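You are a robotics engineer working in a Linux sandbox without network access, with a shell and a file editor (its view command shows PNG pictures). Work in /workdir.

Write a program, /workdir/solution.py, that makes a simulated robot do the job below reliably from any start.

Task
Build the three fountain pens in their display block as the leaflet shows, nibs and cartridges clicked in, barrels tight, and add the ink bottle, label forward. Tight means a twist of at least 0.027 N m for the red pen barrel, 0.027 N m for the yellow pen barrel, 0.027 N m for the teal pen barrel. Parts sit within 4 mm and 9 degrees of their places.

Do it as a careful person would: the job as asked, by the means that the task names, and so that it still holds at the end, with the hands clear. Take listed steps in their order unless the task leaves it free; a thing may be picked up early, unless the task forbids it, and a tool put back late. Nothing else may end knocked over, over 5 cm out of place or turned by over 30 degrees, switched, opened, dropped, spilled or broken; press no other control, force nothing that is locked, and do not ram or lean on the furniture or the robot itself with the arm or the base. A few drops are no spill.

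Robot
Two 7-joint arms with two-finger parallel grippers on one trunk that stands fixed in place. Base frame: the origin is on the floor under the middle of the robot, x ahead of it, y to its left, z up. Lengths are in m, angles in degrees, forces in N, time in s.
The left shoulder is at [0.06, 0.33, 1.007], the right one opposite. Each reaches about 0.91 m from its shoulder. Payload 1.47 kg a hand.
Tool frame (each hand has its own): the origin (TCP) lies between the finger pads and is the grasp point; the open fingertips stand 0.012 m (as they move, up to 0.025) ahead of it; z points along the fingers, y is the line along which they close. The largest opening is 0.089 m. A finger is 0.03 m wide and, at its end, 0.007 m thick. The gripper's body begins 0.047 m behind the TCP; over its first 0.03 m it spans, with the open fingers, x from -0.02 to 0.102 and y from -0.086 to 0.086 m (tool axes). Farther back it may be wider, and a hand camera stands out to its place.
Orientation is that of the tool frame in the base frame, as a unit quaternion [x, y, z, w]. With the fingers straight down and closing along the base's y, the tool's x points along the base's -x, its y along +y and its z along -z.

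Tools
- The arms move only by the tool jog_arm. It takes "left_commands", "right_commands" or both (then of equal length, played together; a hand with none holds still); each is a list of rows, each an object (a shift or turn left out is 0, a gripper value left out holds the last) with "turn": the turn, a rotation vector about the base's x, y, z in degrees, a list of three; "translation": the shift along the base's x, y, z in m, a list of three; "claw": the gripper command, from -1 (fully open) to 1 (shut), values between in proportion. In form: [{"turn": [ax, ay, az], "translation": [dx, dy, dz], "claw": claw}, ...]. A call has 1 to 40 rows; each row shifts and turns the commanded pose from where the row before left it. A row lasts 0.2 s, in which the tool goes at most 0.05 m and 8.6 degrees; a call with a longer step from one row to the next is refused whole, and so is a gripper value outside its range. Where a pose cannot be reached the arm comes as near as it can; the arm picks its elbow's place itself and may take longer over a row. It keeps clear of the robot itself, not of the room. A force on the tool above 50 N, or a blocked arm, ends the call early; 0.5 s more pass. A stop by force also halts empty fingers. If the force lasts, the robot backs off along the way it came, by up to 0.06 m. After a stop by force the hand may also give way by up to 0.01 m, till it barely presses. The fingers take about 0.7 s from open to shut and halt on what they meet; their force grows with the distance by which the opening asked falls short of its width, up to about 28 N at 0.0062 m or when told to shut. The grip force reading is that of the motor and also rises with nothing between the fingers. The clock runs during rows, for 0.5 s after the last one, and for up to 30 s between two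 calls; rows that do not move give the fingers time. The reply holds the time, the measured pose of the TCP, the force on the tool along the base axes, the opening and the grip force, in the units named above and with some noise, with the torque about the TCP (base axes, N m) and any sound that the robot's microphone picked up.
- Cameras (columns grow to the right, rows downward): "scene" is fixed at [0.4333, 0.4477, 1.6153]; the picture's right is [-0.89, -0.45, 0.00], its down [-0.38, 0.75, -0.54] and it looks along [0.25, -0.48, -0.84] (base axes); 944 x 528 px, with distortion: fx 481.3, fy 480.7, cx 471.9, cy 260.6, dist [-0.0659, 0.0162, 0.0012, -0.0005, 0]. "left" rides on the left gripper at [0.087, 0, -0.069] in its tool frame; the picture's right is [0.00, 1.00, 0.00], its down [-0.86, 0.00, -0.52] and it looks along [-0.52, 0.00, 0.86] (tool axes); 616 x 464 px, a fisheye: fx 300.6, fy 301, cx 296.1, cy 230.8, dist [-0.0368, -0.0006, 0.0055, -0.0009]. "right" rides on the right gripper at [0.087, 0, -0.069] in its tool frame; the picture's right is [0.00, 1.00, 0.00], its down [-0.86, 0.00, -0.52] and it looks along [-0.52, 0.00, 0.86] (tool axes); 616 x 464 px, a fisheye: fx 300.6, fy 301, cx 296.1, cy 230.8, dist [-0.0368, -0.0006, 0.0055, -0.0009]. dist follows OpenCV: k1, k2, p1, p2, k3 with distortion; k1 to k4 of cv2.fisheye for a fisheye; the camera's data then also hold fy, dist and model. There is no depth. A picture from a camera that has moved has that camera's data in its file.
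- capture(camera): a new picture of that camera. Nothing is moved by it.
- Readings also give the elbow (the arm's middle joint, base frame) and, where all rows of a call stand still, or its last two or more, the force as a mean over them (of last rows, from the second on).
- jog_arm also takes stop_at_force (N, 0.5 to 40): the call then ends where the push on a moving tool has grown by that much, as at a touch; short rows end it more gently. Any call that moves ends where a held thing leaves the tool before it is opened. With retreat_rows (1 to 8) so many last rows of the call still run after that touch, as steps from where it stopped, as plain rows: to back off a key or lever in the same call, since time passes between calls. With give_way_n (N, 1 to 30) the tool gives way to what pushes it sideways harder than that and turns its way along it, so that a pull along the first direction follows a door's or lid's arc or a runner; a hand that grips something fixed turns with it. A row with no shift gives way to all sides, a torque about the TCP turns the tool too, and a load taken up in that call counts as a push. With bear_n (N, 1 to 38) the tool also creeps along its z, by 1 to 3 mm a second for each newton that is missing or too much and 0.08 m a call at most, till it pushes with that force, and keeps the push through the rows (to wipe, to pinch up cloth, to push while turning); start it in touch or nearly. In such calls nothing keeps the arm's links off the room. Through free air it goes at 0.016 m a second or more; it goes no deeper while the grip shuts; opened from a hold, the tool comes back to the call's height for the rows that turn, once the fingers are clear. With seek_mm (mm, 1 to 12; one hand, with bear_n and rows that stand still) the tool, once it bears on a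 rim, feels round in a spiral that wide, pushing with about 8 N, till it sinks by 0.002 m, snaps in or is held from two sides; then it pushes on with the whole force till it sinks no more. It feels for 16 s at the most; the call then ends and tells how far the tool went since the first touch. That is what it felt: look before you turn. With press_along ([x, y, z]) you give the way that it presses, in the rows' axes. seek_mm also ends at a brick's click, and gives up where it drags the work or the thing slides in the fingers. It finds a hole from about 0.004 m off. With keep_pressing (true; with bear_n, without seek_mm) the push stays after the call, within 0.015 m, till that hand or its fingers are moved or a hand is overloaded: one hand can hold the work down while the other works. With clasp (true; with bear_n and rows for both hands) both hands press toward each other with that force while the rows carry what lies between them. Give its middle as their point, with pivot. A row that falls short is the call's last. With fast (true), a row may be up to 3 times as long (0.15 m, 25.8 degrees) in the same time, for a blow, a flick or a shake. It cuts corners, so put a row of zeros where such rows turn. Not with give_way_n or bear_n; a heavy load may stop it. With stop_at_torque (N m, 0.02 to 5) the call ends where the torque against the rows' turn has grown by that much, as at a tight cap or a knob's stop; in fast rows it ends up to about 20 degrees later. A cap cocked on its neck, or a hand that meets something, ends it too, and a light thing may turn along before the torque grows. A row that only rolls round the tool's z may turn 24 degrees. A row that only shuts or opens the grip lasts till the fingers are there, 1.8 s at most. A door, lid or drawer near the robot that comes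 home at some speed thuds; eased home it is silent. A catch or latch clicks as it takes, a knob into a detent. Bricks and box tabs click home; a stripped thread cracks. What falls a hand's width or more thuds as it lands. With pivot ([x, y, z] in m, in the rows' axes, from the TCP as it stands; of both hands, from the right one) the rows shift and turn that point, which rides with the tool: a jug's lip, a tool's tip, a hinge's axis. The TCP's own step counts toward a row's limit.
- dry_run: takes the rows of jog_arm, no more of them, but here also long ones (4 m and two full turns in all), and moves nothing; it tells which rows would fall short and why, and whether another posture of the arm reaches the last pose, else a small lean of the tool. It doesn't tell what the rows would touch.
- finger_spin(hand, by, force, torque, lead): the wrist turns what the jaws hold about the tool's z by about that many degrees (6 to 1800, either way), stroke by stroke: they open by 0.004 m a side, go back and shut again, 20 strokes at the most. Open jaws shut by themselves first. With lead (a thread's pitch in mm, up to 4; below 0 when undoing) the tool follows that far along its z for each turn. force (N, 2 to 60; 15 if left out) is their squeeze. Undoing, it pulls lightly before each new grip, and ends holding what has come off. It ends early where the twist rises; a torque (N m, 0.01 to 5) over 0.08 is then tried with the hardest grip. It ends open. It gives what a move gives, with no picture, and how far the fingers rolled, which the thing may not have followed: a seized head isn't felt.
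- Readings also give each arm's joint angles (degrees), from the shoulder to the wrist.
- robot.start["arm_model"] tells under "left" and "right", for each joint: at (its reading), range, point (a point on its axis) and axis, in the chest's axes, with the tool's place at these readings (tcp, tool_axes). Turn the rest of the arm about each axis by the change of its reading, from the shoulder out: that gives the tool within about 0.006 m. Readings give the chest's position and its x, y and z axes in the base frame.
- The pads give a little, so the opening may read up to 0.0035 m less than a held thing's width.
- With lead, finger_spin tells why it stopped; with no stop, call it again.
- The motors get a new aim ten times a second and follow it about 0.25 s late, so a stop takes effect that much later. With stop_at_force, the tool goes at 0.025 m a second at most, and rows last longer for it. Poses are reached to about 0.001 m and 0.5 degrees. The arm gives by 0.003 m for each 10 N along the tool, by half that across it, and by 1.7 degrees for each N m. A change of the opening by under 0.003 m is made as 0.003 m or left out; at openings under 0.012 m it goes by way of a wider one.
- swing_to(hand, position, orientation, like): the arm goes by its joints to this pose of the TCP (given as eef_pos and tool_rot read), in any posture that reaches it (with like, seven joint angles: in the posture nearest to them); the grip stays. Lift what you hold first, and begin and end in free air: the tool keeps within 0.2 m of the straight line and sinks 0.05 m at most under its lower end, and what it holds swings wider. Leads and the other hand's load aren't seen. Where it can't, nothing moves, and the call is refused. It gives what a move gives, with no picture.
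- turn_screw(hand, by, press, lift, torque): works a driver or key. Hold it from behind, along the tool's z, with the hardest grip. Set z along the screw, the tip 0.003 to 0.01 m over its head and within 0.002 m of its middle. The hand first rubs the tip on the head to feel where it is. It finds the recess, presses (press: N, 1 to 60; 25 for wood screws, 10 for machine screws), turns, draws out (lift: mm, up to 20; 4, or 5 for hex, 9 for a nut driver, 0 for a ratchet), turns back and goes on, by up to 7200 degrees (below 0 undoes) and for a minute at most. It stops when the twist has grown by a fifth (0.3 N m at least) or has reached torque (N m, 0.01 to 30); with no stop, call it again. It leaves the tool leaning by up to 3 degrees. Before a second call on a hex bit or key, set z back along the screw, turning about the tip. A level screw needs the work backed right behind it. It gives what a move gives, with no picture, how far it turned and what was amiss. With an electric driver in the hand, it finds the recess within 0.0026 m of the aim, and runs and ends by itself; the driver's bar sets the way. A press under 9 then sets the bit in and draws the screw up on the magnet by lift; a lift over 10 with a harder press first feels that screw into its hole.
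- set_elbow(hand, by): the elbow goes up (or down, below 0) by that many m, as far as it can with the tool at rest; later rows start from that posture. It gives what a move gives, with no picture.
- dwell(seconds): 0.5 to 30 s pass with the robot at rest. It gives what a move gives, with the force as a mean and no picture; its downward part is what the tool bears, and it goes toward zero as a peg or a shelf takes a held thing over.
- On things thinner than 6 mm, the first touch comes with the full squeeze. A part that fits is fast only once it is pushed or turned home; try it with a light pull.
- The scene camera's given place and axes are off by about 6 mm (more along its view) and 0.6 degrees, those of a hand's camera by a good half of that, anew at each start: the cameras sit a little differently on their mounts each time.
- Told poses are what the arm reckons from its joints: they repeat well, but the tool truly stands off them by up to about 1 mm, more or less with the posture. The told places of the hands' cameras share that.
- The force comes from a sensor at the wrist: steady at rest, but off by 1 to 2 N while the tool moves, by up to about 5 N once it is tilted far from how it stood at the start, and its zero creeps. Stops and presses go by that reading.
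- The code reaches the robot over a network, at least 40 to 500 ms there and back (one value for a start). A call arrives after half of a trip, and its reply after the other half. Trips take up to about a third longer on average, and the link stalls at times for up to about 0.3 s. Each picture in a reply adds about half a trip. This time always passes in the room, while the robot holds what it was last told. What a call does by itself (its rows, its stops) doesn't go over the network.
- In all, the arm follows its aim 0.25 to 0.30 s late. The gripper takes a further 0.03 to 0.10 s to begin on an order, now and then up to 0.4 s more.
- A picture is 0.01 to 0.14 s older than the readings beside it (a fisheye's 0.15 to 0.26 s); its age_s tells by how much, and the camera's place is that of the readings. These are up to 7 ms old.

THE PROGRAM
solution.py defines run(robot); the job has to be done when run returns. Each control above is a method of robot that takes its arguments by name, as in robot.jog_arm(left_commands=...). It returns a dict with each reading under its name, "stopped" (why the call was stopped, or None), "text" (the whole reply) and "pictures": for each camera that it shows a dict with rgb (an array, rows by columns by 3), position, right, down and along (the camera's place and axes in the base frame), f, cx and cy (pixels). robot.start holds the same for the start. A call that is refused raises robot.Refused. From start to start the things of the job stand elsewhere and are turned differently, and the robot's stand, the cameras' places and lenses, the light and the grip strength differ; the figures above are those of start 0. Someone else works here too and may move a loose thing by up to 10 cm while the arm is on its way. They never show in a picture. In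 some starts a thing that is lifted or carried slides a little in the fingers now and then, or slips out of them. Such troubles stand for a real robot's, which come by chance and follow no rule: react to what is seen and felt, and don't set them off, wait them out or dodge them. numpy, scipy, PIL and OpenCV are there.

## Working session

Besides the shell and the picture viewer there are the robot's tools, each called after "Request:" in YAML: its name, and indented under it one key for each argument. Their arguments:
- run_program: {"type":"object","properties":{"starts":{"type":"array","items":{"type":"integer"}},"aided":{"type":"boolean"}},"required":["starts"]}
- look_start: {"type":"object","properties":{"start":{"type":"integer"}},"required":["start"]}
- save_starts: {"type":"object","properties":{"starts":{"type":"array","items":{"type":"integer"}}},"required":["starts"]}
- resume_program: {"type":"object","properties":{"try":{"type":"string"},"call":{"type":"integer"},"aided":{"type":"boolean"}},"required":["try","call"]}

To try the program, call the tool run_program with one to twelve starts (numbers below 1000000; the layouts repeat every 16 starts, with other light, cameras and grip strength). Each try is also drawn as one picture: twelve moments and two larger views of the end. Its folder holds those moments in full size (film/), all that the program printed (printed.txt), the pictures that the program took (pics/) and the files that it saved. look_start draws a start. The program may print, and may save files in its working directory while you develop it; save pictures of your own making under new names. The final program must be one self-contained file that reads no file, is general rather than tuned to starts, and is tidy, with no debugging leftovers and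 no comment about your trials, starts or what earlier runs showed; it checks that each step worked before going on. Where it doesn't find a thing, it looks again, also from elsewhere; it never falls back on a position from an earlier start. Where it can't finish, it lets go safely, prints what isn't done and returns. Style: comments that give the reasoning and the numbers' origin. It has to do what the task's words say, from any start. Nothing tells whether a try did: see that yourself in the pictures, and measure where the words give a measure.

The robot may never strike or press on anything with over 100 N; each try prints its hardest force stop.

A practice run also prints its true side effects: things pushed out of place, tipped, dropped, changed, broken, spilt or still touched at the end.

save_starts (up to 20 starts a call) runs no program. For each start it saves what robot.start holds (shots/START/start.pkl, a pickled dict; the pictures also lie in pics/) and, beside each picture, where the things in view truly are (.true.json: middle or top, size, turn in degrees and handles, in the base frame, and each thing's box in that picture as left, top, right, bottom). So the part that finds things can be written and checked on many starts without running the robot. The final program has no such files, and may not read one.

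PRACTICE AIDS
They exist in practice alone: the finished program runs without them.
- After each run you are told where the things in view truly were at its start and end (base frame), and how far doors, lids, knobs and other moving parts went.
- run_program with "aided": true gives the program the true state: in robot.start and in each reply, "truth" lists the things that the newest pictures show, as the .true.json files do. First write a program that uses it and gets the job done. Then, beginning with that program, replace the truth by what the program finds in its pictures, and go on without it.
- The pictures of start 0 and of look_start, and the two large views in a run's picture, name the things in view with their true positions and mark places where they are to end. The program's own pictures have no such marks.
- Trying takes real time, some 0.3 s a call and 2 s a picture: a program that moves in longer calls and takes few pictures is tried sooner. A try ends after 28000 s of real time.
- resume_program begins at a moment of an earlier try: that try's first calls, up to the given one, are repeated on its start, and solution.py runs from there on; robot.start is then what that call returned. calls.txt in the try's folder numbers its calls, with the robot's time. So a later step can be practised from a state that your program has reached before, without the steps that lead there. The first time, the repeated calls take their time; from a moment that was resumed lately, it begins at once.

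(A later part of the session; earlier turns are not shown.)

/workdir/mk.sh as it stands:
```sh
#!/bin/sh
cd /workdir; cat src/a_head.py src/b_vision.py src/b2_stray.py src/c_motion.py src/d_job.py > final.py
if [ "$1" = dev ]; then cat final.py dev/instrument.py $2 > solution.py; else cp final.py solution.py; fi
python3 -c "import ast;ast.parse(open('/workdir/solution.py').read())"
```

Request:
run_program:
  starts: [105,107,97,102]
  aided: true

```text
start 105: the program ran to its end; ended at 257 s after 131 calls; force stops 0; side effects: none; picture: runs/060_start105/film.png
truly, at the start (base frame, m): pen display block middle [0.723, 0.003, 0.756], turned -78.0 degrees; red pen cap middle [0.71, 0.291, 0.775], turned -104.0 degrees; yellow pen cap middle [0.695, 0.233, 0.775], turned -104.0 degrees; teal pen cap middle [0.724, 0.35, 0.775], turned -104.0 degrees; square ink bottle middle [0.562, -0.156, 0.77], turned -38.0 degrees; red nib unit middle [0.636, 0.248, 0.785], turned -104.0 degrees; red ink cartridge middle [0.675, -0.321, 0.769], turned -88.0 degrees; red pen barrel middle [0.733, -0.259, 0.785], turned -88.0 degrees; yellow nib unit middle [0.664, 0.364, 0.785], turned -104.0 degrees; yellow ink cartridge middle [0.673, -0.261, 0.769], turned -88.0 degrees; yellow pen barrel middle [0.735, -0.319, 0.785], turned -88.0 degrees; teal nib unit middle [0.65, 0.306, 0.785], turned -104.0 degrees; teal ink cartridge middle [0.671, -0.201, 0.769], turned -88.0 degrees; teal pen barrel middle [0.731, -0.199, 0.785], turned -88.0 degrees; pack of birthday cards middle [0.566, -0.87, 0.95], turned -90.0 degrees; pack of birthday cards middle [0.7, -0.737, 0.95], turned 180.0 degrees
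truly, at the end (base frame, m): pen display block middle [0.723, 0.003, 0.756], turned -78.0 degrees; red pen cap middle [0.702, 0.091, 0.781], turned -73.0 degrees; yellow pen cap middle [0.715, 0.032, 0.781], turned -77.0 degrees; teal pen cap middle [0.728, -0.026, 0.781], turned -71.0 degrees; square ink bottle middle [0.562, -0.156, 0.77], turned -38.0 degrees; red nib unit middle [0.635, 0.248, 0.785], turned -104.0 degrees; red ink cartridge middle [0.675, -0.321, 0.769], turned -88.0 degrees; red pen barrel middle [0.733, -0.259, 0.785], turned -88.0 degrees; yellow nib unit middle [0.664, 0.364, 0.785], turned -104.0 degrees; yellow ink cartridge middle [0.673, -0.261, 0.769], turned -88.0 degrees; yellow pen barrel middle [0.735, -0.319, 0.785], turned -88.0 degrees; teal nib unit middle [0.65, 0.306, 0.785], turned -104.0 degrees; teal ink cartridge middle [0.671, -0.201, 0.769], turned -88.0 degrees; teal pen barrel middle [0.731, -0.199, 0.785], turned -88.0 degrees; pen parts rack middle [0.682, 0.298, 0.765], turned -104.0 degrees; pen parts rack middle [0.703, -0.26, 0.75], turned -88.0 degrees
ease 0.7517 0.7517 [ 0.1 -0.1  0.2]
  sink True 6 at -180
ease 0.7638 0.7555 [ 0.  -0.6  0.4]
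  sink True 6 at -188
ease 0.7623 0.7555 [-0.5  0.4  0.5]

start 107: the program ran to its end; ended at 289 s after 134 calls; force stops 0; side effects: none; picture: runs/060_start107/film.png
truly, at the start (base frame, m): pen display block middle [0.749, -0.017, 0.756], turned -93.0 degrees; red pen cap middle [0.742, 0.247, 0.775], turned -74.0 degrees; yellow pen cap middle [0.759, 0.189, 0.775], turned -74.0 degrees; teal pen cap middle [0.725, 0.304, 0.775], turned -74.0 degrees; square ink bottle middle [0.572, -0.232, 0.77], turned -86.0 degrees; red nib unit middle [0.7, 0.172, 0.785], turned -74.0 degrees; red ink cartridge middle [0.675, -0.335, 0.769], turned -96.0 degrees; red pen barrel middle [0.741, -0.282, 0.785], turned -96.0 degrees; yellow nib unit middle [0.666, 0.287, 0.785], turned -74.0 degrees; yellow ink cartridge middle [0.681, -0.275, 0.769], turned -96.0 degrees; yellow pen barrel middle [0.734, -0.342, 0.785], turned -96.0 degrees; teal nib unit middle [0.683, 0.229, 0.785], turned -74.0 degrees; teal ink cartridge middle [0.688, -0.216, 0.769], turned -96.0 degrees; teal pen barrel middle [0.747, -0.222, 0.785], turned -96.0 degrees; pen parts rack middle [0.711, -0.279, 0.75], turned -96.0 degrees
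truly, at the end (base frame, m): pen display block middle [0.748, -0.017, 0.756], turned -92.0 degrees; red pen cap middle [0.751, 0.072, 0.781], turned -93.0 degrees; yellow pen cap middle [0.749, 0.013, 0.781], turned -95.0 degrees; teal pen cap middle [0.746, -0.047, 0.781], turned -88.0 degrees; square ink bottle middle [0.572, -0.232, 0.77], turned -86.0 degrees; red nib unit middle [0.7, 0.172, 0.785], turned -74.0 degrees; red ink cartridge middle [0.675, -0.335, 0.769], turned -96.0 degrees; red pen barrel middle [0.741, -0.282, 0.785], turned -96.0 degrees; yellow nib unit middle [0.666, 0.287, 0.785], turned -74.0 degrees; yellow ink cartridge middle [0.681, -0.275, 0.769], turned -96.0 degrees; yellow pen barrel middle [0.734, -0.342, 0.785], turned -96.0 degrees; teal nib unit middle [0.683, 0.229, 0.785], turned -74.0 degrees; teal ink cartridge middle [0.688, -0.216, 0.769], turned -96.0 degrees; teal pen barrel middle [0.747, -0.222, 0.785], turned -96.0 degrees; pen parts rack middle [0.714, 0.239, 0.765], turned -74.0 degrees; pen parts rack middle [0.711, -0.279, 0.75], turned -96.0 degrees
ease 0.7519 0.7519 [-0.3 -0.2  0. ]
  sink True 6 at -180
ease 0.7638 0.7553 [-0.4 -0.3  0.1]
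  sink True 6 at -192
ease 0.7636 0.7552 [-0.9 -1.4 -0.6]

start 97: the program ran to its end; ended at 269 s after 129 calls; force stops 0; side effects: none; picture: runs/060_start97/film.png
truly, at the start (base frame, m): pen display block middle [0.791, -0.009, 0.756], turned -78.0 degrees; red pen cap middle [0.643, 0.234, 0.775], turned -103.0 degrees; yellow pen cap middle [0.63, 0.176, 0.775], turned -103.0 degrees; teal pen cap middle [0.657, 0.292, 0.775], turned -103.0 degrees; square ink bottle middle [0.607, -0.105, 0.77], turned -72.0 degrees; red nib unit middle [0.57, 0.19, 0.785], turned -103.0 degrees; red ink cartridge middle [0.671, -0.316, 0.769], turned -85.0 degrees; red pen barrel middle [0.725, -0.251, 0.785], turned -85.0 degrees; yellow nib unit middle [0.597, 0.306, 0.785], turned -103.0 degrees; yellow ink cartridge middle [0.666, -0.256, 0.769], turned -85.0 degrees; yellow pen barrel middle [0.731, -0.311, 0.785], turned -85.0 degrees; teal nib unit middle [0.583, 0.248, 0.785], turned -103.0 degrees; teal ink cartridge middle [0.661, -0.196, 0.769], turned -85.0 degrees; teal pen barrel middle [0.72, -0.191, 0.785], turned -85.0 degrees; pen parts rack middle [0.696, -0.254, 0.75], turned -85.0 degrees
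truly, at the end (base frame, m): pen display block middle [0.791, -0.009, 0.756], turned -78.0 degrees; red pen cap middle [0.771, 0.079, 0.781], turned -76.0 degrees; yellow pen cap middle [0.784, 0.02, 0.781], turned -79.0 degrees; teal pen cap middle [0.796, -0.038, 0.781], turned -73.0 degrees; square ink bottle middle [0.607, -0.105, 0.77], turned -72.0 degrees; red nib unit middle [0.57, 0.19, 0.785], turned -103.0 degrees; red ink cartridge middle [0.671, -0.316, 0.769], turned -85.0 degrees; red pen barrel middle [0.725, -0.251, 0.785], turned -85.0 degrees; yellow nib unit middle [0.597, 0.306, 0.785], turned -103.0 degrees; yellow ink cartridge middle [0.666, -0.256, 0.769], turned -85.0 degrees; yellow pen barrel middle [0.731, -0.311, 0.785], turned -85.0 degrees; teal nib unit middle [0.583, 0.248, 0.785], turned -103.0 degrees; teal ink cartridge middle [0.661, -0.196, 0.769], turned -85.0 degrees; teal pen barrel middle [0.72, -0.191, 0.785], turned -85.0 degrees; pen parts rack middle [0.615, 0.241, 0.765], turned -103.0 degrees; pen parts rack middle [0.696, -0.254, 0.75], turned -85.0 degrees
ease 0.7523 0.7523 [-0.1  0.9 -0.2]
  sink True 6 at -180
ease 0.7664 0.7558 [ 0.5 -0.4 -0.2]
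  sink True 6 at -188
ease 0.7635 0.7552 [-0.4  1.1 -0.6]

start 102: the program ran to its end; ended at 304 s after 133 calls; force stops 0; side effects: none; picture: runs/060_start102/film.png
truly, at the start (base frame, m): pen display block middle [0.767, -0.022, 0.756], turned -113.0 degrees; red pen cap middle [0.685, 0.245, 0.775], turned -91.0 degrees; yellow pen cap middle [0.684, 0.185, 0.775], turned -91.0 degrees; teal pen cap middle [0.686, 0.305, 0.775], turned -91.0 degrees; square ink bottle middle [0.57, -0.24, 0.77], turned -80.0 degrees; red nib unit middle [0.622, 0.186, 0.785], turned -91.0 degrees; red ink cartridge middle [0.735, -0.347, 0.769], turned -68.0 degrees; red pen barrel middle [0.768, -0.268, 0.785], turned -68.0 degrees; yellow nib unit middle [0.624, 0.306, 0.785], turned -91.0 degrees; yellow ink cartridge middle [0.712, -0.291, 0.769], turned -68.0 degrees; yellow pen barrel middle [0.79, -0.324, 0.785], turned -68.0 degrees; teal nib unit middle [0.623, 0.246, 0.785], turned -91.0 degrees; teal ink cartridge middle [0.69, -0.235, 0.769], turned -68.0 degrees; teal pen barrel middle [0.745, -0.213, 0.785], turned -68.0 degrees
truly, at the end (base frame, m): pen display block middle [0.767, -0.022, 0.756], turned -113.0 degrees; red pen cap middle [0.8, 0.062, 0.781], turned -111.0 degrees; yellow pen cap middle [0.777, 0.006, 0.781], turned -112.0 degrees; teal pen cap middle [0.753, -0.049, 0.781], turned -112.0 degrees; square ink bottle middle [0.57, -0.24, 0.77], turned -80.0 degrees; red nib unit middle [0.622, 0.186, 0.785], turned -91.0 degrees; red ink cartridge middle [0.735, -0.347, 0.769], turned -68.0 degrees; red pen barrel middle [0.768, -0.268, 0.785], turned -68.0 degrees; yellow nib unit middle [0.624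, 0.306, 0.785], turned -91.0 degrees; yellow ink cartridge middle [0.712, -0.291, 0.769], turned -68.0 degrees; yellow pen barrel middle [0.79, -0.324, 0.785], turned -68.0 degrees; teal nib unit middle [0.623, 0.246, 0.785], turned -91.0 degrees; teal ink cartridge middle [0.69, -0.235, 0.769], turned -68.0 degrees; teal pen barrel middle [0.745, -0.213, 0.785], turned -68.0 degrees; pen parts rack middle [0.656, 0.246, 0.765], turned -91.0 degrees; pen parts rack middle [0.74, -0.28, 0.75], turned -68.0 degrees
  sink True 6 at -188
ease 0.767 0.7558 [0.7 1.6 0.7]
ease 0.7677 0.758 [-2.1 -0.2  2.7]
  sink True 6 at -188
ease 0.7633 0.7551 [ 0.8 -0.1  0. ]
```

```bash
cd /workdir && ./mk.sh && cp final.py final_v8.py && rm -rf src_v8 && cp -r src src_v8 && awk 'length>110' solution.py | wc -l
```

```text
0
```

Request:
run_program:
  starts: [109,110,111,112,113,114,115,116,117,118,119,120]

```text
start 109: the program ran to its end; ended at 957 s after 490 calls; force stops 0; side effects: none; picture: runs/061_start109/film.png
truly, at the start (base frame, m): pen display block middle [0.711, -0.015, 0.756], turned -85.0 degrees; red pen cap middle [0.709, 0.289, 0.775], turned -61.0 degrees; yellow pen cap middle [0.738, 0.237, 0.775], turned -61.0 degrees; teal pen cap middle [0.679, 0.342, 0.775], turned -61.0 degrees; square ink bottle middle [0.586, -0.098, 0.77], turned -78.0 degrees; red nib unit middle [0.684, 0.207, 0.785], turned -61.0 degrees; red ink cartridge middle [0.701, -0.328, 0.769], turned -80.0 degrees; red pen barrel middle [0.75, -0.258, 0.785], turned -80.0 degrees; yellow nib unit middle [0.626, 0.312, 0.785], turned -61.0 degrees; yellow ink cartridge middle [0.691, -0.269, 0.769], turned -80.0 degrees; yellow pen barrel middle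 [0.76, -0.317, 0.785], turned -80.0 degrees; teal nib unit middle [0.655, 0.259, 0.785], turned -61.0 degrees; teal ink cartridge middle [0.68, -0.21, 0.769], turned -80.0 degrees; teal pen barrel middle [0.739, -0.199, 0.785], turned -80.0 degrees; pen parts rack middle [0.72, -0.264, 0.75], turned -80.0 degrees
truly, at the end (base frame, m): pen display block middle [0.711, -0.015, 0.756], turned -85.0 degrees; red pen cap middle [0.702, 0.075, 0.781], turned -84.0 degrees; yellow pen cap middle [0.706, 0.015, 0.781], turned -86.0 degrees; teal pen cap middle [0.711, -0.045, 0.781], turned -86.0 degrees; square ink bottle middle [0.718, -0.1, 0.78], turned -85.0 degrees; red nib unit middle [0.703, 0.075, 0.808], turned -79.0 degrees; red pen barrel middle [0.703, 0.075, 0.858], turned -48.0 degrees; yellow nib unit middle [0.708, 0.015, 0.808], turned -85.0 degrees; yellow pen barrel middle [0.708, 0.015, 0.858], turned -54.0 degrees; teal nib unit middle [0.712, -0.045, 0.808], turned -87.0 degrees; teal ink cartridge middle [0.712, -0.045, 0.836], turned -70.0 degrees; teal pen barrel middle [0.712, -0.045, 0.858], turned -69.0 degrees; pen parts rack middle [0.684, 0.275, 0.765], turned -61.0 degrees; pen parts rack middle [0.72, -0.266, 0.75], turned -79.0 degrees
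Done.

start 110: the program ran to its end; ended at 1148 s after 506 calls; force stops 0; side effects: none; picture: runs/061_start110/film.png
truly, at the start (base frame, m): pen display block middle [0.773, 0.016, 0.756], turned -113.0 degrees; red pen cap middle [0.628, 0.145, 0.775], turned -100.0 degrees; yellow pen cap middle [0.617, 0.086, 0.775], turned -100.0 degrees; teal pen cap middle [0.638, 0.204, 0.775], turned -100.0 degrees; square ink bottle middle [0.548, -0.064, 0.77], turned -80.0 degrees; red nib unit middle [0.557, 0.097, 0.785], turned -100.0 degrees; red ink cartridge middle [0.689, -0.288, 0.769], turned -109.0 degrees; red pen barrel middle [0.765, -0.25, 0.785], turned -109.0 degrees; yellow nib unit middle [0.578, 0.215, 0.785], turned -100.0 degrees; yellow ink cartridge middle [0.708, -0.231, 0.769], turned -109.0 degrees; yellow pen barrel middle [0.746, -0.307, 0.785], turned -109.0 degrees; teal nib unit middle [0.567, 0.156, 0.785], turned -100.0 degrees; teal ink cartridge middle [0.727, -0.174, 0.769], turned -109.0 degrees; teal pen barrel middle [0.784, -0.193, 0.785], turned -109.0 degrees; pen parts rack middle [0.6, 0.15, 0.765], turned -100.0 degrees; pen parts rack middle [0.736, -0.241, 0.75], turned -109.0 degrees
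truly, at the end (base frame, m): pen display block middle [0.773, 0.016, 0.756], turned -113.0 degrees; red pen cap middle [0.806, 0.1, 0.781], turned -115.0 degrees; yellow pen cap middle [0.782, 0.045, 0.781], turned -114.0 degrees; teal pen cap middle [0.76, -0.011, 0.781], turned -116.0 degrees; square ink bottle middle [0.74, -0.063, 0.78], turned -113.0 degrees; red pen barrel middle [0.808, 0.1, 0.858], turned -87.0 degrees; yellow nib unit middle [0.783, 0.044, 0.808], turned -114.0 degrees; yellow pen barrel middle [0.783, 0.044, 0.858], turned -82.0 degrees; teal nib unit middle [0.761, -0.012, 0.808], turned -115.0 degrees; teal ink cartridge middle [0.761, -0.012, 0.836], turned -99.0 degrees; teal pen barrel middle [0.761, -0.012, 0.858], turned -96.0 degrees; pen parts rack middle [0.6, 0.15, 0.765], turned -100.0 degrees; pen parts rack middle [0.736, -0.242, 0.75], turned -108.0 degrees
last look: the bottle's label does not show in its place
Done.

start 111: the program ran to its end; ended at 1191 s after 524 calls; force stops 0; side effects: none; picture: runs/061_start111/film.png
truly, at the start (base frame, m): pen display block middle [0.762, -0.009, 0.756], turned -65.0 degrees; red pen cap middle [0.622, 0.197, 0.775], turned -94.0 degrees; yellow pen cap middle [0.618, 0.137, 0.775], turned -94.0 degrees; teal pen cap middle [0.627, 0.256, 0.775], turned -94.0 degrees; square ink bottle middle [0.586, -0.255, 0.77], turned -70.0 degrees; red nib unit middle [0.556, 0.142, 0.785], turned -94.0 degrees; red ink cartridge middle [0.668, -0.308, 0.769], turned -110.0 degrees; red pen barrel middle [0.745, -0.273, 0.785], turned -110.0 degrees; yellow nib unit middle [0.566, 0.261, 0.785], turned -94.0 degrees; yellow ink cartridge middle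 [0.689, -0.252, 0.769], turned -110.0 degrees; yellow pen barrel middle [0.724, -0.329, 0.785], turned -110.0 degrees; teal nib unit middle [0.561, 0.201, 0.785], turned -94.0 degrees; teal ink cartridge middle [0.71, -0.195, 0.769], turned -110.0 degrees; teal pen barrel middle [0.766, -0.216, 0.785], turned -110.0 degrees; pen parts rack middle [0.594, 0.199, 0.765], turned -94.0 degrees; pen parts rack middle [0.717, -0.262, 0.75], turned -110.0 degrees
truly, at the end (base frame, m): pen display block middle [0.762, -0.009, 0.756], turned -65.0 degrees; red pen cap middle [0.722, 0.072, 0.781], turned -66.0 degrees; yellow pen cap middle [0.748, 0.018, 0.781], turned -62.0 degrees; teal pen cap middle [0.774, -0.037, 0.781], turned -66.0 degrees; square ink bottle middle [0.799, -0.085, 0.78], turned -65.0 degrees; red nib unit middle [0.723, 0.072, 0.808], turned -66.0 degrees; red pen barrel middle [0.723, 0.072, 0.858], turned -77.0 degrees; yellow nib unit middle [0.749, 0.019, 0.808], turned -61.0 degrees; yellow pen barrel middle [0.749, 0.019, 0.858], turned -80.0 degrees; teal nib unit middle [0.775, -0.036, 0.808], turned -67.0 degrees; teal ink cartridge middle [0.775, -0.036, 0.836], turned -100.0 degrees; teal pen barrel middle [0.775, -0.036, 0.858], turned -98.0 degrees; pen parts rack middle [0.594, 0.199, 0.765], turned -94.0 degrees; pen parts rack middle [0.717, -0.262, 0.75], turned -110.0 degrees
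Done.

start 112: the program ran to its end; ended at 1129 s after 513 calls; force stops 0; side effects: none; picture: runs/061_start112/film.png
truly, at the start (base frame, m): pen display block middle [0.775, 0.008, 0.756], turned -94.0 degrees; red pen cap middle [0.712, 0.273, 0.775], turned -105.0 degrees; yellow pen cap middle [0.697, 0.215, 0.775], turned -105.0 degrees; teal pen cap middle [0.727, 0.331, 0.775], turned -105.0 degrees; square ink bottle middle [0.578, -0.17, 0.77], turned -58.0 degrees; red nib unit middle [0.637, 0.231, 0.785], turned -105.0 degrees; red ink cartridge middle [0.705, -0.338, 0.769], turned -84.0 degrees; red pen barrel middle [0.758, -0.272, 0.785], turned -84.0 degrees; yellow nib unit middle [0.668, 0.347, 0.785], turned -105.0 degrees; yellow ink cartridge middle [0.699, -0.278, 0.769], turned -84.0 degrees; yellow pen barrel middle [0.765, -0.331, 0.785], turned -84.0 degrees; teal nib unit middle [0.652, 0.289, 0.785], turned -105.0 degrees; teal ink cartridge middle [0.692, -0.219, 0.769], turned -84.0 degrees; teal pen barrel middle [0.752, -0.212, 0.785], turned -84.0 degrees
truly, at the end (base frame, m): pen display block middle [0.775, 0.008, 0.756], turned -94.0 degrees; red pen cap middle [0.778, 0.098, 0.781], turned -93.0 degrees; yellow pen cap middle [0.774, 0.038, 0.781], turned -92.0 degrees; teal pen cap middle [0.77, -0.022, 0.781], turned -95.0 degrees; square ink bottle middle [0.77, -0.076, 0.78], turned -93.0 degrees; red nib unit middle [0.779, 0.098, 0.808], turned -92.0 degrees; red pen barrel middle [0.779, 0.098, 0.858], turned -57.0 degrees; yellow nib unit middle [0.776, 0.038, 0.808], turned -94.0 degrees; yellow pen barrel middle [0.776, 0.038, 0.858], turned -54.0 degrees; teal nib unit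 middle [0.772, -0.022, 0.808], turned -93.0 degrees; teal ink cartridge middle [0.772, -0.022, 0.836], turned -71.0 degrees; teal pen barrel middle [0.772, -0.022, 0.858], turned -78.0 degrees; pen parts rack middle [0.684, 0.281, 0.765], turned -105.0 degrees; pen parts rack middle [0.729, -0.275, 0.75], turned -84.0 degrees
Done.

start 113: the program ran to its end; ended at 1054 s after 558 calls; force stops 0; side effects: none; picture: runs/061_start113/film.png
truly, at the start (base frame, m): pen display block middle [0.791, -0.009, 0.756], turned -78.0 degrees; red pen cap middle [0.643, 0.234, 0.775], turned -103.0 degrees; yellow pen cap middle [0.63, 0.176, 0.775], turned -103.0 degrees; teal pen cap middle [0.657, 0.292, 0.775], turned -103.0 degrees; square ink bottle middle [0.607, -0.105, 0.77], turned -72.0 degrees; red nib unit middle [0.57, 0.19, 0.785], turned -103.0 degrees; red ink cartridge middle [0.671, -0.316, 0.769], turned -85.0 degrees; red pen barrel middle [0.725, -0.251, 0.785], turned -85.0 degrees; yellow nib unit middle [0.597, 0.306, 0.785], turned -103.0 degrees; yellow ink cartridge middle [0.666, -0.256, 0.769], turned -85.0 degrees; yellow pen barrel middle [0.731, -0.311, 0.785], turned -85.0 degrees; teal nib unit middle [0.583, 0.248, 0.785], turned -103.0 degrees; teal ink cartridge middle [0.661, -0.196, 0.769], turned -85.0 degrees; teal pen barrel middle [0.72, -0.191, 0.785], turned -85.0 degrees; pack of birthday cards middle [0.566, -0.87, 0.95], turned -90.0 degrees; pack of birthday cards middle [0.7, -0.737, 0.95], turned 180.0 degrees
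truly, at the end (base frame, m): pen display block middle [0.791, -0.009, 0.756], turned -78.0 degrees; red pen cap middle [0.771, 0.079, 0.781], turned -74.0 degrees; yellow pen cap middle [0.783, 0.02, 0.781], turned -77.0 degrees; teal pen cap middle [0.796, -0.039, 0.781], turned -81.0 degrees; square ink bottle middle [0.808, -0.093, 0.78], turned -79.0 degrees; red nib unit middle [0.772, 0.08, 0.808], turned -71.0 degrees; red pen barrel middle [0.772, 0.08, 0.858], turned -65.0 degrees; yellow nib unit middle [0.784, 0.02, 0.808], turned -75.0 degrees; yellow pen barrel middle [0.784, 0.02, 0.858], turned -59.0 degrees; teal nib unit middle [0.797, -0.038, 0.808], turned -78.0 degrees; teal ink cartridge middle [0.797, -0.038, 0.836], turned -80.0 degrees; teal pen barrel middle [0.797, -0.038, 0.858], turned -80.0 degrees; pen parts rack middle [0.615, 0.24, 0.765], turned -103.0 degrees; pen parts rack middle [0.696, -0.254, 0.75], turned -85.0 degrees
Done.

start 114: the program ran to its end; ended at 1178 s after 534 calls; force stops 0; side effects: none; picture: runs/061_start114/film.png
truly, at the start (base frame, m): pen display block middle [0.689, -0.001, 0.756], turned -69.0 degrees; red pen cap middle [0.737, 0.28, 0.775], turned -98.0 degrees; yellow pen cap middle [0.729, 0.22, 0.775], turned -98.0 degrees; teal pen cap middle [0.745, 0.339, 0.775], turned -98.0 degrees; square ink bottle middle [0.581, -0.23, 0.77], turned -47.0 degrees; red nib unit middle [0.668, 0.229, 0.785], turned -98.0 degrees; red ink cartridge middle [0.704, -0.331, 0.769], turned -114.0 degrees; red pen barrel middle [0.784, -0.301, 0.785], turned -114.0 degrees; yellow nib unit middle [0.684, 0.348, 0.785], turned -98.0 degrees; yellow ink cartridge middle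 [0.729, -0.276, 0.769], turned -114.0 degrees; yellow pen barrel middle [0.759, -0.356, 0.785], turned -114.0 degrees; teal nib unit middle [0.676, 0.288, 0.785], turned -98.0 degrees; teal ink cartridge middle [0.753, -0.222, 0.769], turned -114.0 degrees; teal pen barrel middle [0.808, -0.246, 0.785], turned -114.0 degrees
truly, at the end (base frame, m): pen display block middle [0.689, -0.001, 0.756], turned -69.0 degrees; red pen cap middle [0.656, 0.083, 0.781], turned -69.0 degrees; yellow pen cap middle [0.677, 0.026, 0.781], turned -71.0 degrees; teal pen cap middle [0.698, -0.03, 0.781], turned -69.0 degrees; square ink bottle middle [0.72, -0.079, 0.78], turned -68.0 degrees; red nib unit middle [0.657, 0.083, 0.808], turned -69.0 degrees; red pen barrel middle [0.657, 0.083, 0.858], turned -82.0 degrees; yellow nib unit middle [0.678, 0.027, 0.808], turned -70.0 degrees; yellow pen barrel middle [0.678, 0.027, 0.858], turned -83.0 degrees; teal nib unit middle [0.7, -0.03, 0.808], turned -66.0 degrees; teal ink cartridge middle [0.7, -0.03, 0.836], turned -96.0 degrees; teal pen barrel middle [0.7, -0.03, 0.858], turned -93.0 degrees; pen parts rack middle [0.708, 0.284, 0.765], turned -98.0 degrees; pen parts rack middle [0.756, -0.289, 0.75], turned -114.0 degrees
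Done.

start 115: the program ran to its end; ended at 956 s after 485 calls; force stops 0; side effects: none; picture: runs/061_start115/film.png
truly, at the start (base frame, m): pen display block middle [0.739, 0.003, 0.756], turned -63.0 degrees; red pen cap middle [0.726, 0.285, 0.775], turned -57.0 degrees; yellow pen cap middle [0.759, 0.235, 0.775], turned -57.0 degrees; teal pen cap middle [0.694, 0.335, 0.775], turned -57.0 degrees; square ink bottle middle [0.555, -0.118, 0.77], turned -89.0 degrees; red nib unit middle [0.707, 0.201, 0.785], turned -57.0 degrees; red ink cartridge middle [0.67, -0.33, 0.769], turned -120.0 degrees; red pen barrel middle [0.752, -0.308, 0.785], turned -120.0 degrees; yellow nib unit middle [0.642, 0.302, 0.785], turned -57.0 degrees; yellow ink cartridge middle [0.7, -0.278, 0.769], turned -120.0 degrees; yellow pen barrel middle [0.722, -0.36, 0.785], turned -120.0 degrees; teal nib unit middle [0.674, 0.252, 0.785], turned -57.0 degrees; teal ink cartridge middle [0.729, -0.226, 0.769], turned -120.0 degrees; teal pen barrel middle [0.781, -0.256, 0.785], turned -120.0 degrees; pack of birthday cards middle [0.566, -0.87, 0.95], turned -90.0 degrees; pack of birthday cards middle [0.7, -0.737, 0.95], turned 180.0 degrees
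truly, at the end (base frame, m): pen display block middle [0.739, 0.003, 0.756], turned -63.0 degrees; red pen cap middle [0.697, 0.082, 0.781], turned -65.0 degrees; yellow pen cap middle [0.724, 0.029, 0.781], turned -63.0 degrees; teal pen cap middle [0.75, -0.025, 0.781], turned -64.0 degrees; square ink bottle middle [0.776, -0.073, 0.78], turned -64.0 degrees; red nib unit middle [0.698, 0.083, 0.808], turned -62.0 degrees; red pen barrel middle [0.698, 0.083, 0.858], turned -88.0 degrees; yellow nib unit middle [0.725, 0.029, 0.808], turned -62.0 degrees; yellow pen barrel middle [0.725, 0.029, 0.858], turned -86.0 degrees; teal nib unit middle [0.752, -0.025, 0.808], turned -62.0 degrees; teal ink cartridge middle [0.752, -0.025, 0.836], turned -104.0 degrees; teal pen barrel middle [0.752, -0.025, 0.858], turned -102.0 degrees; pen parts rack middle [0.702, 0.27, 0.765], turned -57.0 degrees; pen parts rack middle [0.725, -0.293, 0.75], turned -120.0 degrees
Done.

start 116: the program ran to its end; ended at 979 s after 485 calls; force stops 0; side effects: none; picture: runs/061_start116/film.png
truly, at the start (base frame, m): pen display block middle [0.696, 0.024, 0.756], turned -96.0 degrees; red pen cap middle [0.705, 0.262, 0.775], turned -93.0 degrees; yellow pen cap middle [0.702, 0.202, 0.775], turned -93.0 degrees; teal pen cap middle [0.707, 0.322, 0.775], turned -93.0 degrees; square ink bottle middle [0.574, -0.187, 0.77], turned -55.0 degrees; red nib unit middle [0.64, 0.205, 0.785], turned -93.0 degrees; red ink cartridge middle [0.729, -0.305, 0.769], turned -99.0 degrees; red pen barrel middle [0.798, -0.255, 0.785], turned -99.0 degrees; yellow nib unit middle [0.646, 0.325, 0.785], turned -93.0 degrees; yellow ink cartridge middle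 [0.739, -0.245, 0.769], turned -99.0 degrees; yellow pen barrel middle [0.788, -0.314, 0.785], turned -99.0 degrees; teal nib unit middle [0.643, 0.265, 0.785], turned -93.0 degrees; teal ink cartridge middle [0.748, -0.186, 0.769], turned -99.0 degrees; teal pen barrel middle [0.807, -0.196, 0.785], turned -99.0 degrees
truly, at the end (base frame, m): pen display block middle [0.696, 0.024, 0.756], turned -96.0 degrees; red pen cap middle [0.704, 0.114, 0.781], turned -96.0 degrees; yellow pen cap middle [0.697, 0.054, 0.781], turned -98.0 degrees; teal pen cap middle [0.691, -0.006, 0.781], turned -96.0 degrees; square ink bottle middle [0.687, -0.06, 0.78], turned -97.0 degrees; red nib unit middle [0.705, 0.114, 0.808], turned -95.0 degrees; red pen barrel middle [0.705, 0.114, 0.858], turned -70.0 degrees; yellow nib unit middle [0.698, 0.054, 0.808], turned -97.0 degrees; yellow pen barrel middle [0.698, 0.054, 0.858], turned -70.0 degrees; teal nib unit middle [0.692, -0.006, 0.808], turned -96.0 degrees; teal ink cartridge middle [0.692, -0.006, 0.836], turned -82.0 degrees; teal pen barrel middle [0.692, -0.006, 0.858], turned -81.0 degrees; pen parts rack middle [0.676, 0.264, 0.765], turned -93.0 degrees; pen parts rack middle [0.768, -0.25, 0.75], turned -99.0 degrees
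Done.

start 117: the program ran to its end; ended at 1021 s after 523 calls; force stops 0; side effects: none; picture: runs/061_start117/film.png
truly, at the start (base frame, m): pen display block middle [0.792, 0.004, 0.756], turned -102.0 degrees; red pen cap middle [0.634, 0.202, 0.775], turned -71.0 degrees; yellow pen cap middle [0.653, 0.145, 0.775], turned -71.0 degrees; teal pen cap middle [0.615, 0.259, 0.775], turned -71.0 degrees; square ink bottle middle [0.575, -0.245, 0.77], turned -49.0 degrees; red nib unit middle [0.595, 0.125, 0.785], turned -71.0 degrees; red ink cartridge middle [0.682, -0.353, 0.769], turned -107.0 degrees; red pen barrel middle [0.756, -0.312, 0.785], turned -107.0 degrees; yellow nib unit middle [0.556, 0.239, 0.785], turned -71.0 degrees; yellow ink cartridge middle [0.699, -0.295, 0.769], turned -107.0 degrees; yellow pen barrel middle [0.739, -0.37, 0.785], turned -107.0 degrees; teal nib unit middle [0.576, 0.182, 0.785], turned -71.0 degrees; teal ink cartridge middle [0.716, -0.238, 0.769], turned -107.0 degrees; teal pen barrel middle [0.773, -0.255, 0.785], turned -107.0 degrees; pen parts rack middle [0.607, 0.193, 0.765], turned -71.0 degrees; pen parts rack middle [0.727, -0.304, 0.75], turned -107.0 degrees
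truly, at the end (base frame, m): pen display block middle [0.792, 0.004, 0.756], turned -102.0 degrees; red pen cap middle [0.809, 0.092, 0.781], turned -102.0 degrees; yellow pen cap middle [0.797, 0.033, 0.781], turned -104.0 degrees; teal pen cap middle [0.785, -0.025, 0.781], turned -105.0 degrees; square ink bottle middle [0.775, -0.079, 0.78], turned -103.0 degrees; red nib unit middle [0.811, 0.092, 0.808], turned -103.0 degrees; red pen barrel middle [0.811, 0.092, 0.858], turned -80.0 degrees; yellow nib unit middle [0.798, 0.033, 0.808], turned -106.0 degrees; yellow pen barrel middle [0.798, 0.033, 0.858], turned -82.0 degrees; teal nib unit middle [0.786, -0.026, 0.808], turned -105.0 degrees; teal ink cartridge middle [0.786, -0.026, 0.836], turned -95.0 degrees; teal pen barrel middle [0.786, -0.026, 0.858], turned -93.0 degrees; pen parts rack middle [0.607, 0.193, 0.765], turned -71.0 degrees; pen parts rack middle [0.727, -0.304, 0.75], turned -107.0 degrees
Done.

start 118: the program ran to its end; ended at 1087 s after 511 calls; force stops 0; side effects: none; picture: runs/061_start118/film.png
truly, at the start (base frame, m): pen display block middle [0.767, -0.022, 0.756], turned -113.0 degrees; red pen cap middle [0.685, 0.245, 0.775], turned -91.0 degrees; yellow pen cap middle [0.684, 0.185, 0.775], turned -91.0 degrees; teal pen cap middle [0.686, 0.305, 0.775], turned -91.0 degrees; square ink bottle middle [0.57, -0.24, 0.77], turned -80.0 degrees; red nib unit middle [0.622, 0.186, 0.785], turned -91.0 degrees; red ink cartridge middle [0.735, -0.347, 0.769], turned -68.0 degrees; red pen barrel middle [0.768, -0.268, 0.785], turned -68.0 degrees; yellow nib unit middle [0.624, 0.306, 0.785], turned -91.0 degrees; yellow ink cartridge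 middle [0.712, -0.291, 0.769], turned -68.0 degrees; yellow pen barrel middle [0.79, -0.324, 0.785], turned -68.0 degrees; teal nib unit middle [0.623, 0.246, 0.785], turned -91.0 degrees; teal ink cartridge middle [0.69, -0.235, 0.769], turned -68.0 degrees; teal pen barrel middle [0.745, -0.213, 0.785], turned -68.0 degrees; pen parts rack middle [0.656, 0.246, 0.765], turned -91.0 degrees; pen parts rack middle [0.74, -0.28, 0.75], turned -68.0 degrees
truly, at the end (base frame, m): pen display block middle [0.767, -0.022, 0.756], turned -113.0 degrees; red pen cap middle [0.8, 0.062, 0.781], turned -113.0 degrees; yellow pen cap middle [0.777, 0.007, 0.781], turned -113.0 degrees; teal pen cap middle [0.754, -0.049, 0.781], turned -115.0 degrees; square ink bottle middle [0.734, -0.1, 0.78], turned -113.0 degrees; red nib unit middle [0.801, 0.061, 0.808], turned -111.0 degrees; red pen barrel middle [0.801, 0.061, 0.858], turned -44.0 degrees; yellow nib unit middle [0.778, 0.006, 0.808], turned -115.0 degrees; yellow pen barrel middle [0.778, 0.006, 0.858], turned -46.0 degrees; teal nib unit middle [0.755, -0.05, 0.808], turned -115.0 degrees; teal ink cartridge middle [0.755, -0.05, 0.836], turned -58.0 degrees; teal pen barrel middle [0.755, -0.05, 0.858], turned -58.0 degrees; pen parts rack middle [0.656, 0.246, 0.765], turned -91.0 degrees; pen parts rack middle [0.74, -0.281, 0.75], turned -68.0 degrees
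Done.

start 119: the program ran to its end; ended at 1017 s after 507 calls; force stops 0; side effects: none; picture: runs/061_start119/film.png
truly, at the start (base frame, m): pen display block middle [0.777, -0.014, 0.756], turned -102.0 degrees; red pen cap middle [0.641, 0.163, 0.775], turned -90.0 degrees; yellow pen cap middle [0.641, 0.103, 0.775], turned -90.0 degrees; teal pen cap middle [0.641, 0.223, 0.775], turned -90.0 degrees; square ink bottle middle [0.6, -0.116, 0.77], turned -96.0 degrees; red nib unit middle [0.58, 0.103, 0.785], turned -90.0 degrees; red ink cartridge middle [0.716, -0.372, 0.769], turned -76.0 degrees; red pen barrel middle [0.76, -0.3, 0.785], turned -76.0 degrees; yellow nib unit middle [0.58, 0.223, 0.785], turned -90.0 degrees; yellow ink cartridge middle [0.702, -0.314, 0.769], turned -76.0 degrees; yellow pen barrel middle [0.775, -0.358, 0.785], turned -76.0 degrees; teal nib unit middle [0.58, 0.163, 0.785], turned -90.0 degrees; teal ink cartridge middle [0.687, -0.256, 0.769], turned -76.0 degrees; teal pen barrel middle [0.745, -0.241, 0.785], turned -76.0 degrees; pen parts rack middle [0.613, 0.163, 0.765], turned -90.0 degrees; pen parts rack middle [0.731, -0.307, 0.75], turned -76.0 degrees
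truly, at the end (base frame, m): pen display block middle [0.777, -0.014, 0.756], turned -102.0 degrees; red pen cap middle [0.795, 0.074, 0.781], turned -103.0 degrees; yellow pen cap middle [0.783, 0.015, 0.781], turned -104.0 degrees; teal pen cap middle [0.769, -0.043, 0.781], turned -105.0 degrees; square ink bottle middle [0.759, -0.097, 0.78], turned -102.0 degrees; red nib unit middle [0.797, 0.074, 0.808], turned -103.0 degrees; red pen barrel middle [0.797, 0.074, 0.858], turned -50.0 degrees; yellow nib unit middle [0.784, 0.015, 0.808], turned -106.0 degrees; yellow pen barrel middle [0.784, 0.015, 0.858], turned -52.0 degrees; teal nib unit middle [0.77, -0.043, 0.808], turned -106.0 degrees; teal ink cartridge middle [0.77, -0.043, 0.836], turned -63.0 degrees; teal pen barrel middle [0.77, -0.043, 0.858], turned -64.0 degrees; pen parts rack middle [0.613, 0.163, 0.765], turned -90.0 degrees; pen parts rack middle [0.731, -0.307, 0.75], turned -76.0 degrees
Done.

start 120: the program ran to its end; ended at 1044 s after 529 calls; force stops 0; side effects: none; picture: runs/061_start120/film.png
truly, at the start (base frame, m): pen display block middle [0.696, -0.015, 0.756], turned -66.0 degrees; red pen cap middle [0.691, 0.27, 0.775], turned -63.0 degrees; yellow pen cap middle [0.718, 0.216, 0.775], turned -63.0 degrees; teal pen cap middle [0.664, 0.323, 0.775], turned -63.0 degrees; square ink bottle middle [0.56, -0.081, 0.77], turned -45.0 degrees; red nib unit middle [0.663, 0.188, 0.785], turned -63.0 degrees; red ink cartridge middle [0.701, -0.354, 0.769], turned -113.0 degrees; red pen barrel middle [0.78, -0.322, 0.785], turned -113.0 degrees; yellow nib unit middle [0.609, 0.295, 0.785], turned -63.0 degrees; yellow ink cartridge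 middle [0.724, -0.298, 0.769], turned -113.0 degrees; yellow pen barrel middle [0.756, -0.377, 0.785], turned -113.0 degrees; teal nib unit middle [0.636, 0.242, 0.785], turned -63.0 degrees; teal ink cartridge middle [0.748, -0.243, 0.769], turned -113.0 degrees; teal pen barrel middle [0.803, -0.267, 0.785], turned -113.0 degrees; pen parts rack middle [0.752, -0.31, 0.75], turned -113.0 degrees
truly, at the end (base frame, m): pen display block middle [0.696, -0.015, 0.756], turned -66.0 degrees; red pen cap middle [0.657, 0.066, 0.781], turned -62.0 degrees; yellow pen cap middle [0.682, 0.011, 0.781], turned -66.0 degrees; teal pen cap middle [0.707, -0.043, 0.781], turned -67.0 degrees; square ink bottle middle [0.731, -0.092, 0.78], turned -66.0 degrees; red nib unit middle [0.658, 0.067, 0.808], turned -61.0 degrees; red pen barrel middle [0.658, 0.067, 0.858], turned -75.0 degrees; yellow nib unit middle [0.683, 0.012, 0.808], turned -66.0 degrees; yellow pen barrel middle [0.683, 0.012, 0.858], turned -79.0 degrees; teal nib unit middle [0.709, -0.042, 0.808], turned -66.0 degrees; teal ink cartridge middle [0.709, -0.042, 0.836], turned -95.0 degrees; teal pen barrel middle [0.709, -0.042, 0.858], turned -92.0 degrees; pen parts rack middle [0.666, 0.257, 0.765], turned -63.0 degrees; pen parts rack middle [0.752, -0.312, 0.75], turned -113.0 degrees
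Done.
```

View /workdir/runs/061_start110/film.png

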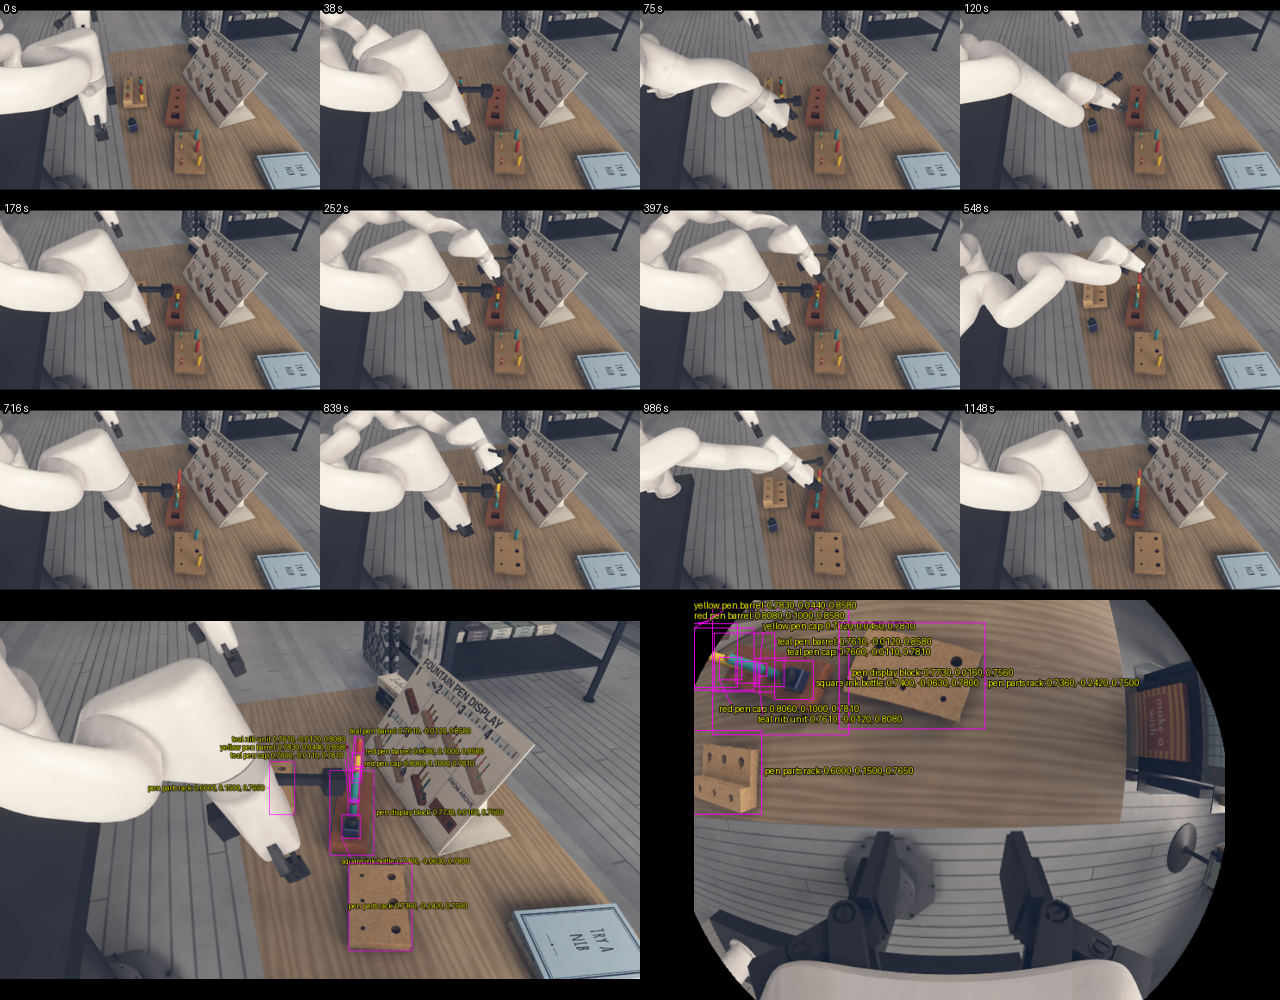

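```bash
cd /workdir; ls runs/061_start110/pics | tail -12; grep -n "def shows_label" -A22 src/b_vision.py; grep -n "def stands_straight" -A16 src/b_vision.py
```

```text
483_right.json
483_right.png
539_right.json
539_right.png
542_right.json
542_right.png
549_right.json
549_right.png
557_right.json
557_right.png
562_right.json
562_right.png
245:def shows_label(view, pose, foot):
246-    """Whether the bottle's front has the white label on its upper half. Bare glass mirrors the
247-    table and may be as light, but is even; under a label it is darker by 0.4 in blue."""
248-    spots = [[(right, -0.0175, foot + z) for right in np.linspace(-0.01, 0.01, 9)] for z in (0.03, 0.008)]
249-    upper, lower = np.log(view.colours(view.pixels(placed(pose, spots)))[..., 2]).mean(1)
250-    return upper - lower > 0.2
251-
252-
```

```bash
cd /workdir && python3 - <<'EOF'
from PIL import Image
ims=[Image.open(f'runs/061_start110/pics/{n}_right.png') for n in (549,557,562)]
W=Image.new('RGB',(616*3,464))
for i,m in enumerate(ims): W.paste(m,(616*i,0))
W.save('/tmp/a.png')
EOF
tail -16 runs/061_start110/calls.txt | cut -c1-160; grep -n "def stands_straight" -A16 src/*.py
```

```text
491 1115.5 s dwell
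492 1115.8 s capture
493 1117.9 s jog_arm
494 1120.2 s jog_arm
495 1121.5 s jog_arm
496 1123.0 s jog_arm
497 1127.2 s jog_arm
498 1131.7 s jog_arm
499 1133.0 s dwell
500 1133.4 s capture
501 1135.0 s jog_arm
502 1138.4 s jog_arm
503 1142.1 s jog_arm
504 1143.5 s dwell
505 1143.8 s capture
506 1147.4 s jog_arm
src/b2_stray.py:177:def stands_straight(view, foot, colour):
src/b2_stray.py-178-    """Whether a finished pen's gold tip is over its socket; the socket's play alone is 0.002 m."""
src/b2_stray.py-179-    x, y, _ = foot - view.position()
src/b2_stray.py-180-    step = np.subtract(PAINTS["gold"], PAINTS[colour])
src/b2_stray.py-181-    rim = Arc(0.894, 0.0057, PAINT_AXES @ step / (step @ step), range(210, 331, 10))
src/b2_stray.py-182-    tip, support = fit([view], rim, at(foot, np.degrees(np.arctan2(y, x))), (0.004, 0.002, 0.0015))
src/b2_stray.py-183-    return support > 0.5 and np.linalg.norm((tip - foot)[:2]) < 0.0035
src/b2_stray.py-184-
src/b2_stray.py-185-
```

View /tmp/a.png

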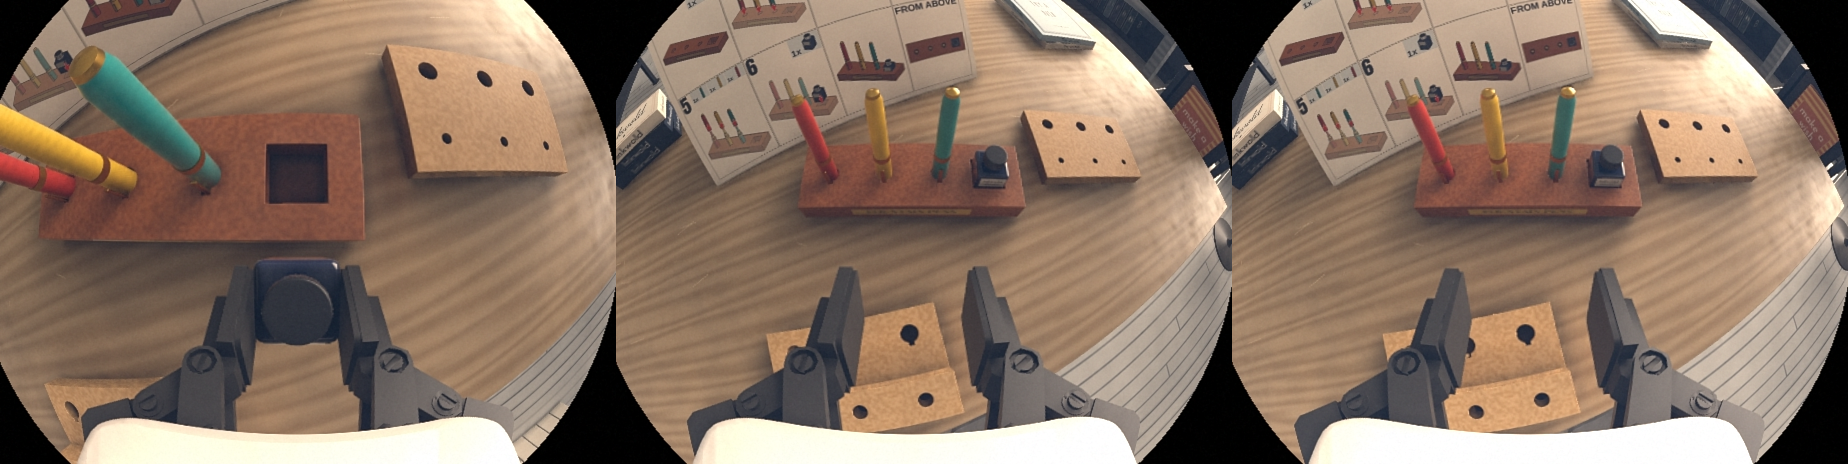

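```bash
cd /workdir && cat dev/endst.py | head -40; sed -n 1,70p src/b_vision.py
```

```text
import pickle,sys,numpy as np
for f in sys.argv[1:]:
    L=pickle.load(open(f+'/log.pkl','rb'));t=L[-1]['truth'];b=t['pen display block'];a=np.radians(b['yaw']);u=np.array([np.cos(a),np.sin(a)]);v=np.array([-u[1],u[0]])
    s=''
    for c,k in (('red',-.09),('yellow',-.03),('teal',.03)):
        for p in ('pen cap','pen barrel'):
            x=t[c+' '+p];d=np.array(x['centre'][:2])-b['centre'][:2]
            s+=' %s(%+.0f,%+.0f t%s y%+.0f)'%(c[0]+p[4],(d@u-k)*1000,d@v*1000,x.get('tilt',0),x['yaw']-b['yaw'] if 'cap' in p else 0)
    print(f[5:],s)
# ---------------------------------------------------------------- seeing

# Weights on the logarithms of red, green and blue. Only differences between neighbouring
# spots are ever used, so exposure and colour cast cancel.
LIGHTER = np.array([1, 1, 1]) / 3
REDDER = np.array([1, -1, 0])
YELLOWER = np.array([0, 1, -1])
PEN_TINTS = {"red": REDDER / 0.6, "yellow": YELLOWER / 0.5, "teal": -REDDER / 0.5}


class View:
    """A hand camera's picture, with the gripper and the fisheye's black rim blanked out."""

    def __init__(self, picture, gap, mount, masked=True):
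        self.lens, self.mount = picture, mount
        self.told_axes = np.array([picture[k] for k in ("right", "down", "along")])
        self.rgb = cv2.GaussianBlur(picture["rgb"].astype(np.float32), (0, 0), 0.7) + 2
        row, column = np.indices(self.rgb.shape[:2])
        x, y = (column - picture["cx"]) / picture["f"], (row - picture["cy"]) / picture["fy"]
        # The fingertips show from 0.06 rad below the axis on, their links spread from there.
        gripper = (y > 0.06) & (abs(x) < 0.1 + 3.4 * gap + 2 * (y - 0.06) ** 2) | (y > 0.53)
        self.rgb[masked & gripper | (np.hypot(x, y) > 1.0)] = np.nan

    def position(self, mount=None):
        mount = self.mount if mount is None else mount
        return self.lens["position"] + mount[:3] @ self.told_axes

    def pixels(self, points, mount=None):
        """Project base frame points; mount is the camera's shift and turn from its told place."""
        mount = self.mount if mount is None else mount
        axes = Rotation.from_rotvec(mount[3:]).as_matrix() @ self.told_axes
        ray = (np.asarray(points) - self.position(mount)) @ axes.T
        aside = np.hypot(ray[..., 0], ray[..., 1]) + 1e-12
        angle = np.arctan2(aside, ray[..., 2])
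        radius = angle * np.polyval([*self.lens["dist"][3::-1], 1], angle ** 2)
        return (ray[..., :2] * (radius / aside)[..., None] * [self.lens["f"], self.lens["fy"]]
                + [self.lens["cx"], self.lens["cy"]])

    def colours(self, pixels):
        """The colours at these pixels; NaN where the picture shows nothing of use."""
        return cv2.remap(self.rgb, np.atleast_3d(pixels).astype(np.float32),
                         None, cv2.INTER_LINEAR, borderValue=(np.nan,) * 3)


def edge(start, end, contrast, spacing=0.004):
    """Samples of a straight edge that has its inside on the left: rows of (place, direction,
    contrast), the contrast scaled so that inside less outside is about 1."""
    start, end = np.array(start, float), np.array(end, float)
    length = np.linalg.norm(end - start)
    count = max(2, int(length / spacing))
    direction = (end - start) / length
    return [[start + direction * length * (k + 0.5) / count, direction, contrast] for k in range(count)]


def rectangle(left, right, front, back, heights, contrast, spacing=0.004):
    """The four edges (front, right, back, left) of a level rectangle, each at its own height."""
    corners = [(left, front), (right, front), (right, back), (left, back)]
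    return [sample for k, z in enumerate(np.broadcast_to(heights, 4))
            for sample in edge((*corners[k], z), (*corners[(k + 1) % 4], z), contrast, spacing)]


def circle(centre, radius, contrast, angles=range(0, 360, 30)):
    return [[centre + radius * heading(a), heading(a + 90), contrast] for a in angles]


def silhouette(eye, length, width, top):
    """The heights of a box's outline: a side that the eye sees ends at the table, not at the top."""
    seen = [eye[1] < -width / 2, eye[0] > length / 2, eye[1] > width / 2, eye[0] < -length / 2]
    return np.where(seen, TABLE, top)
```

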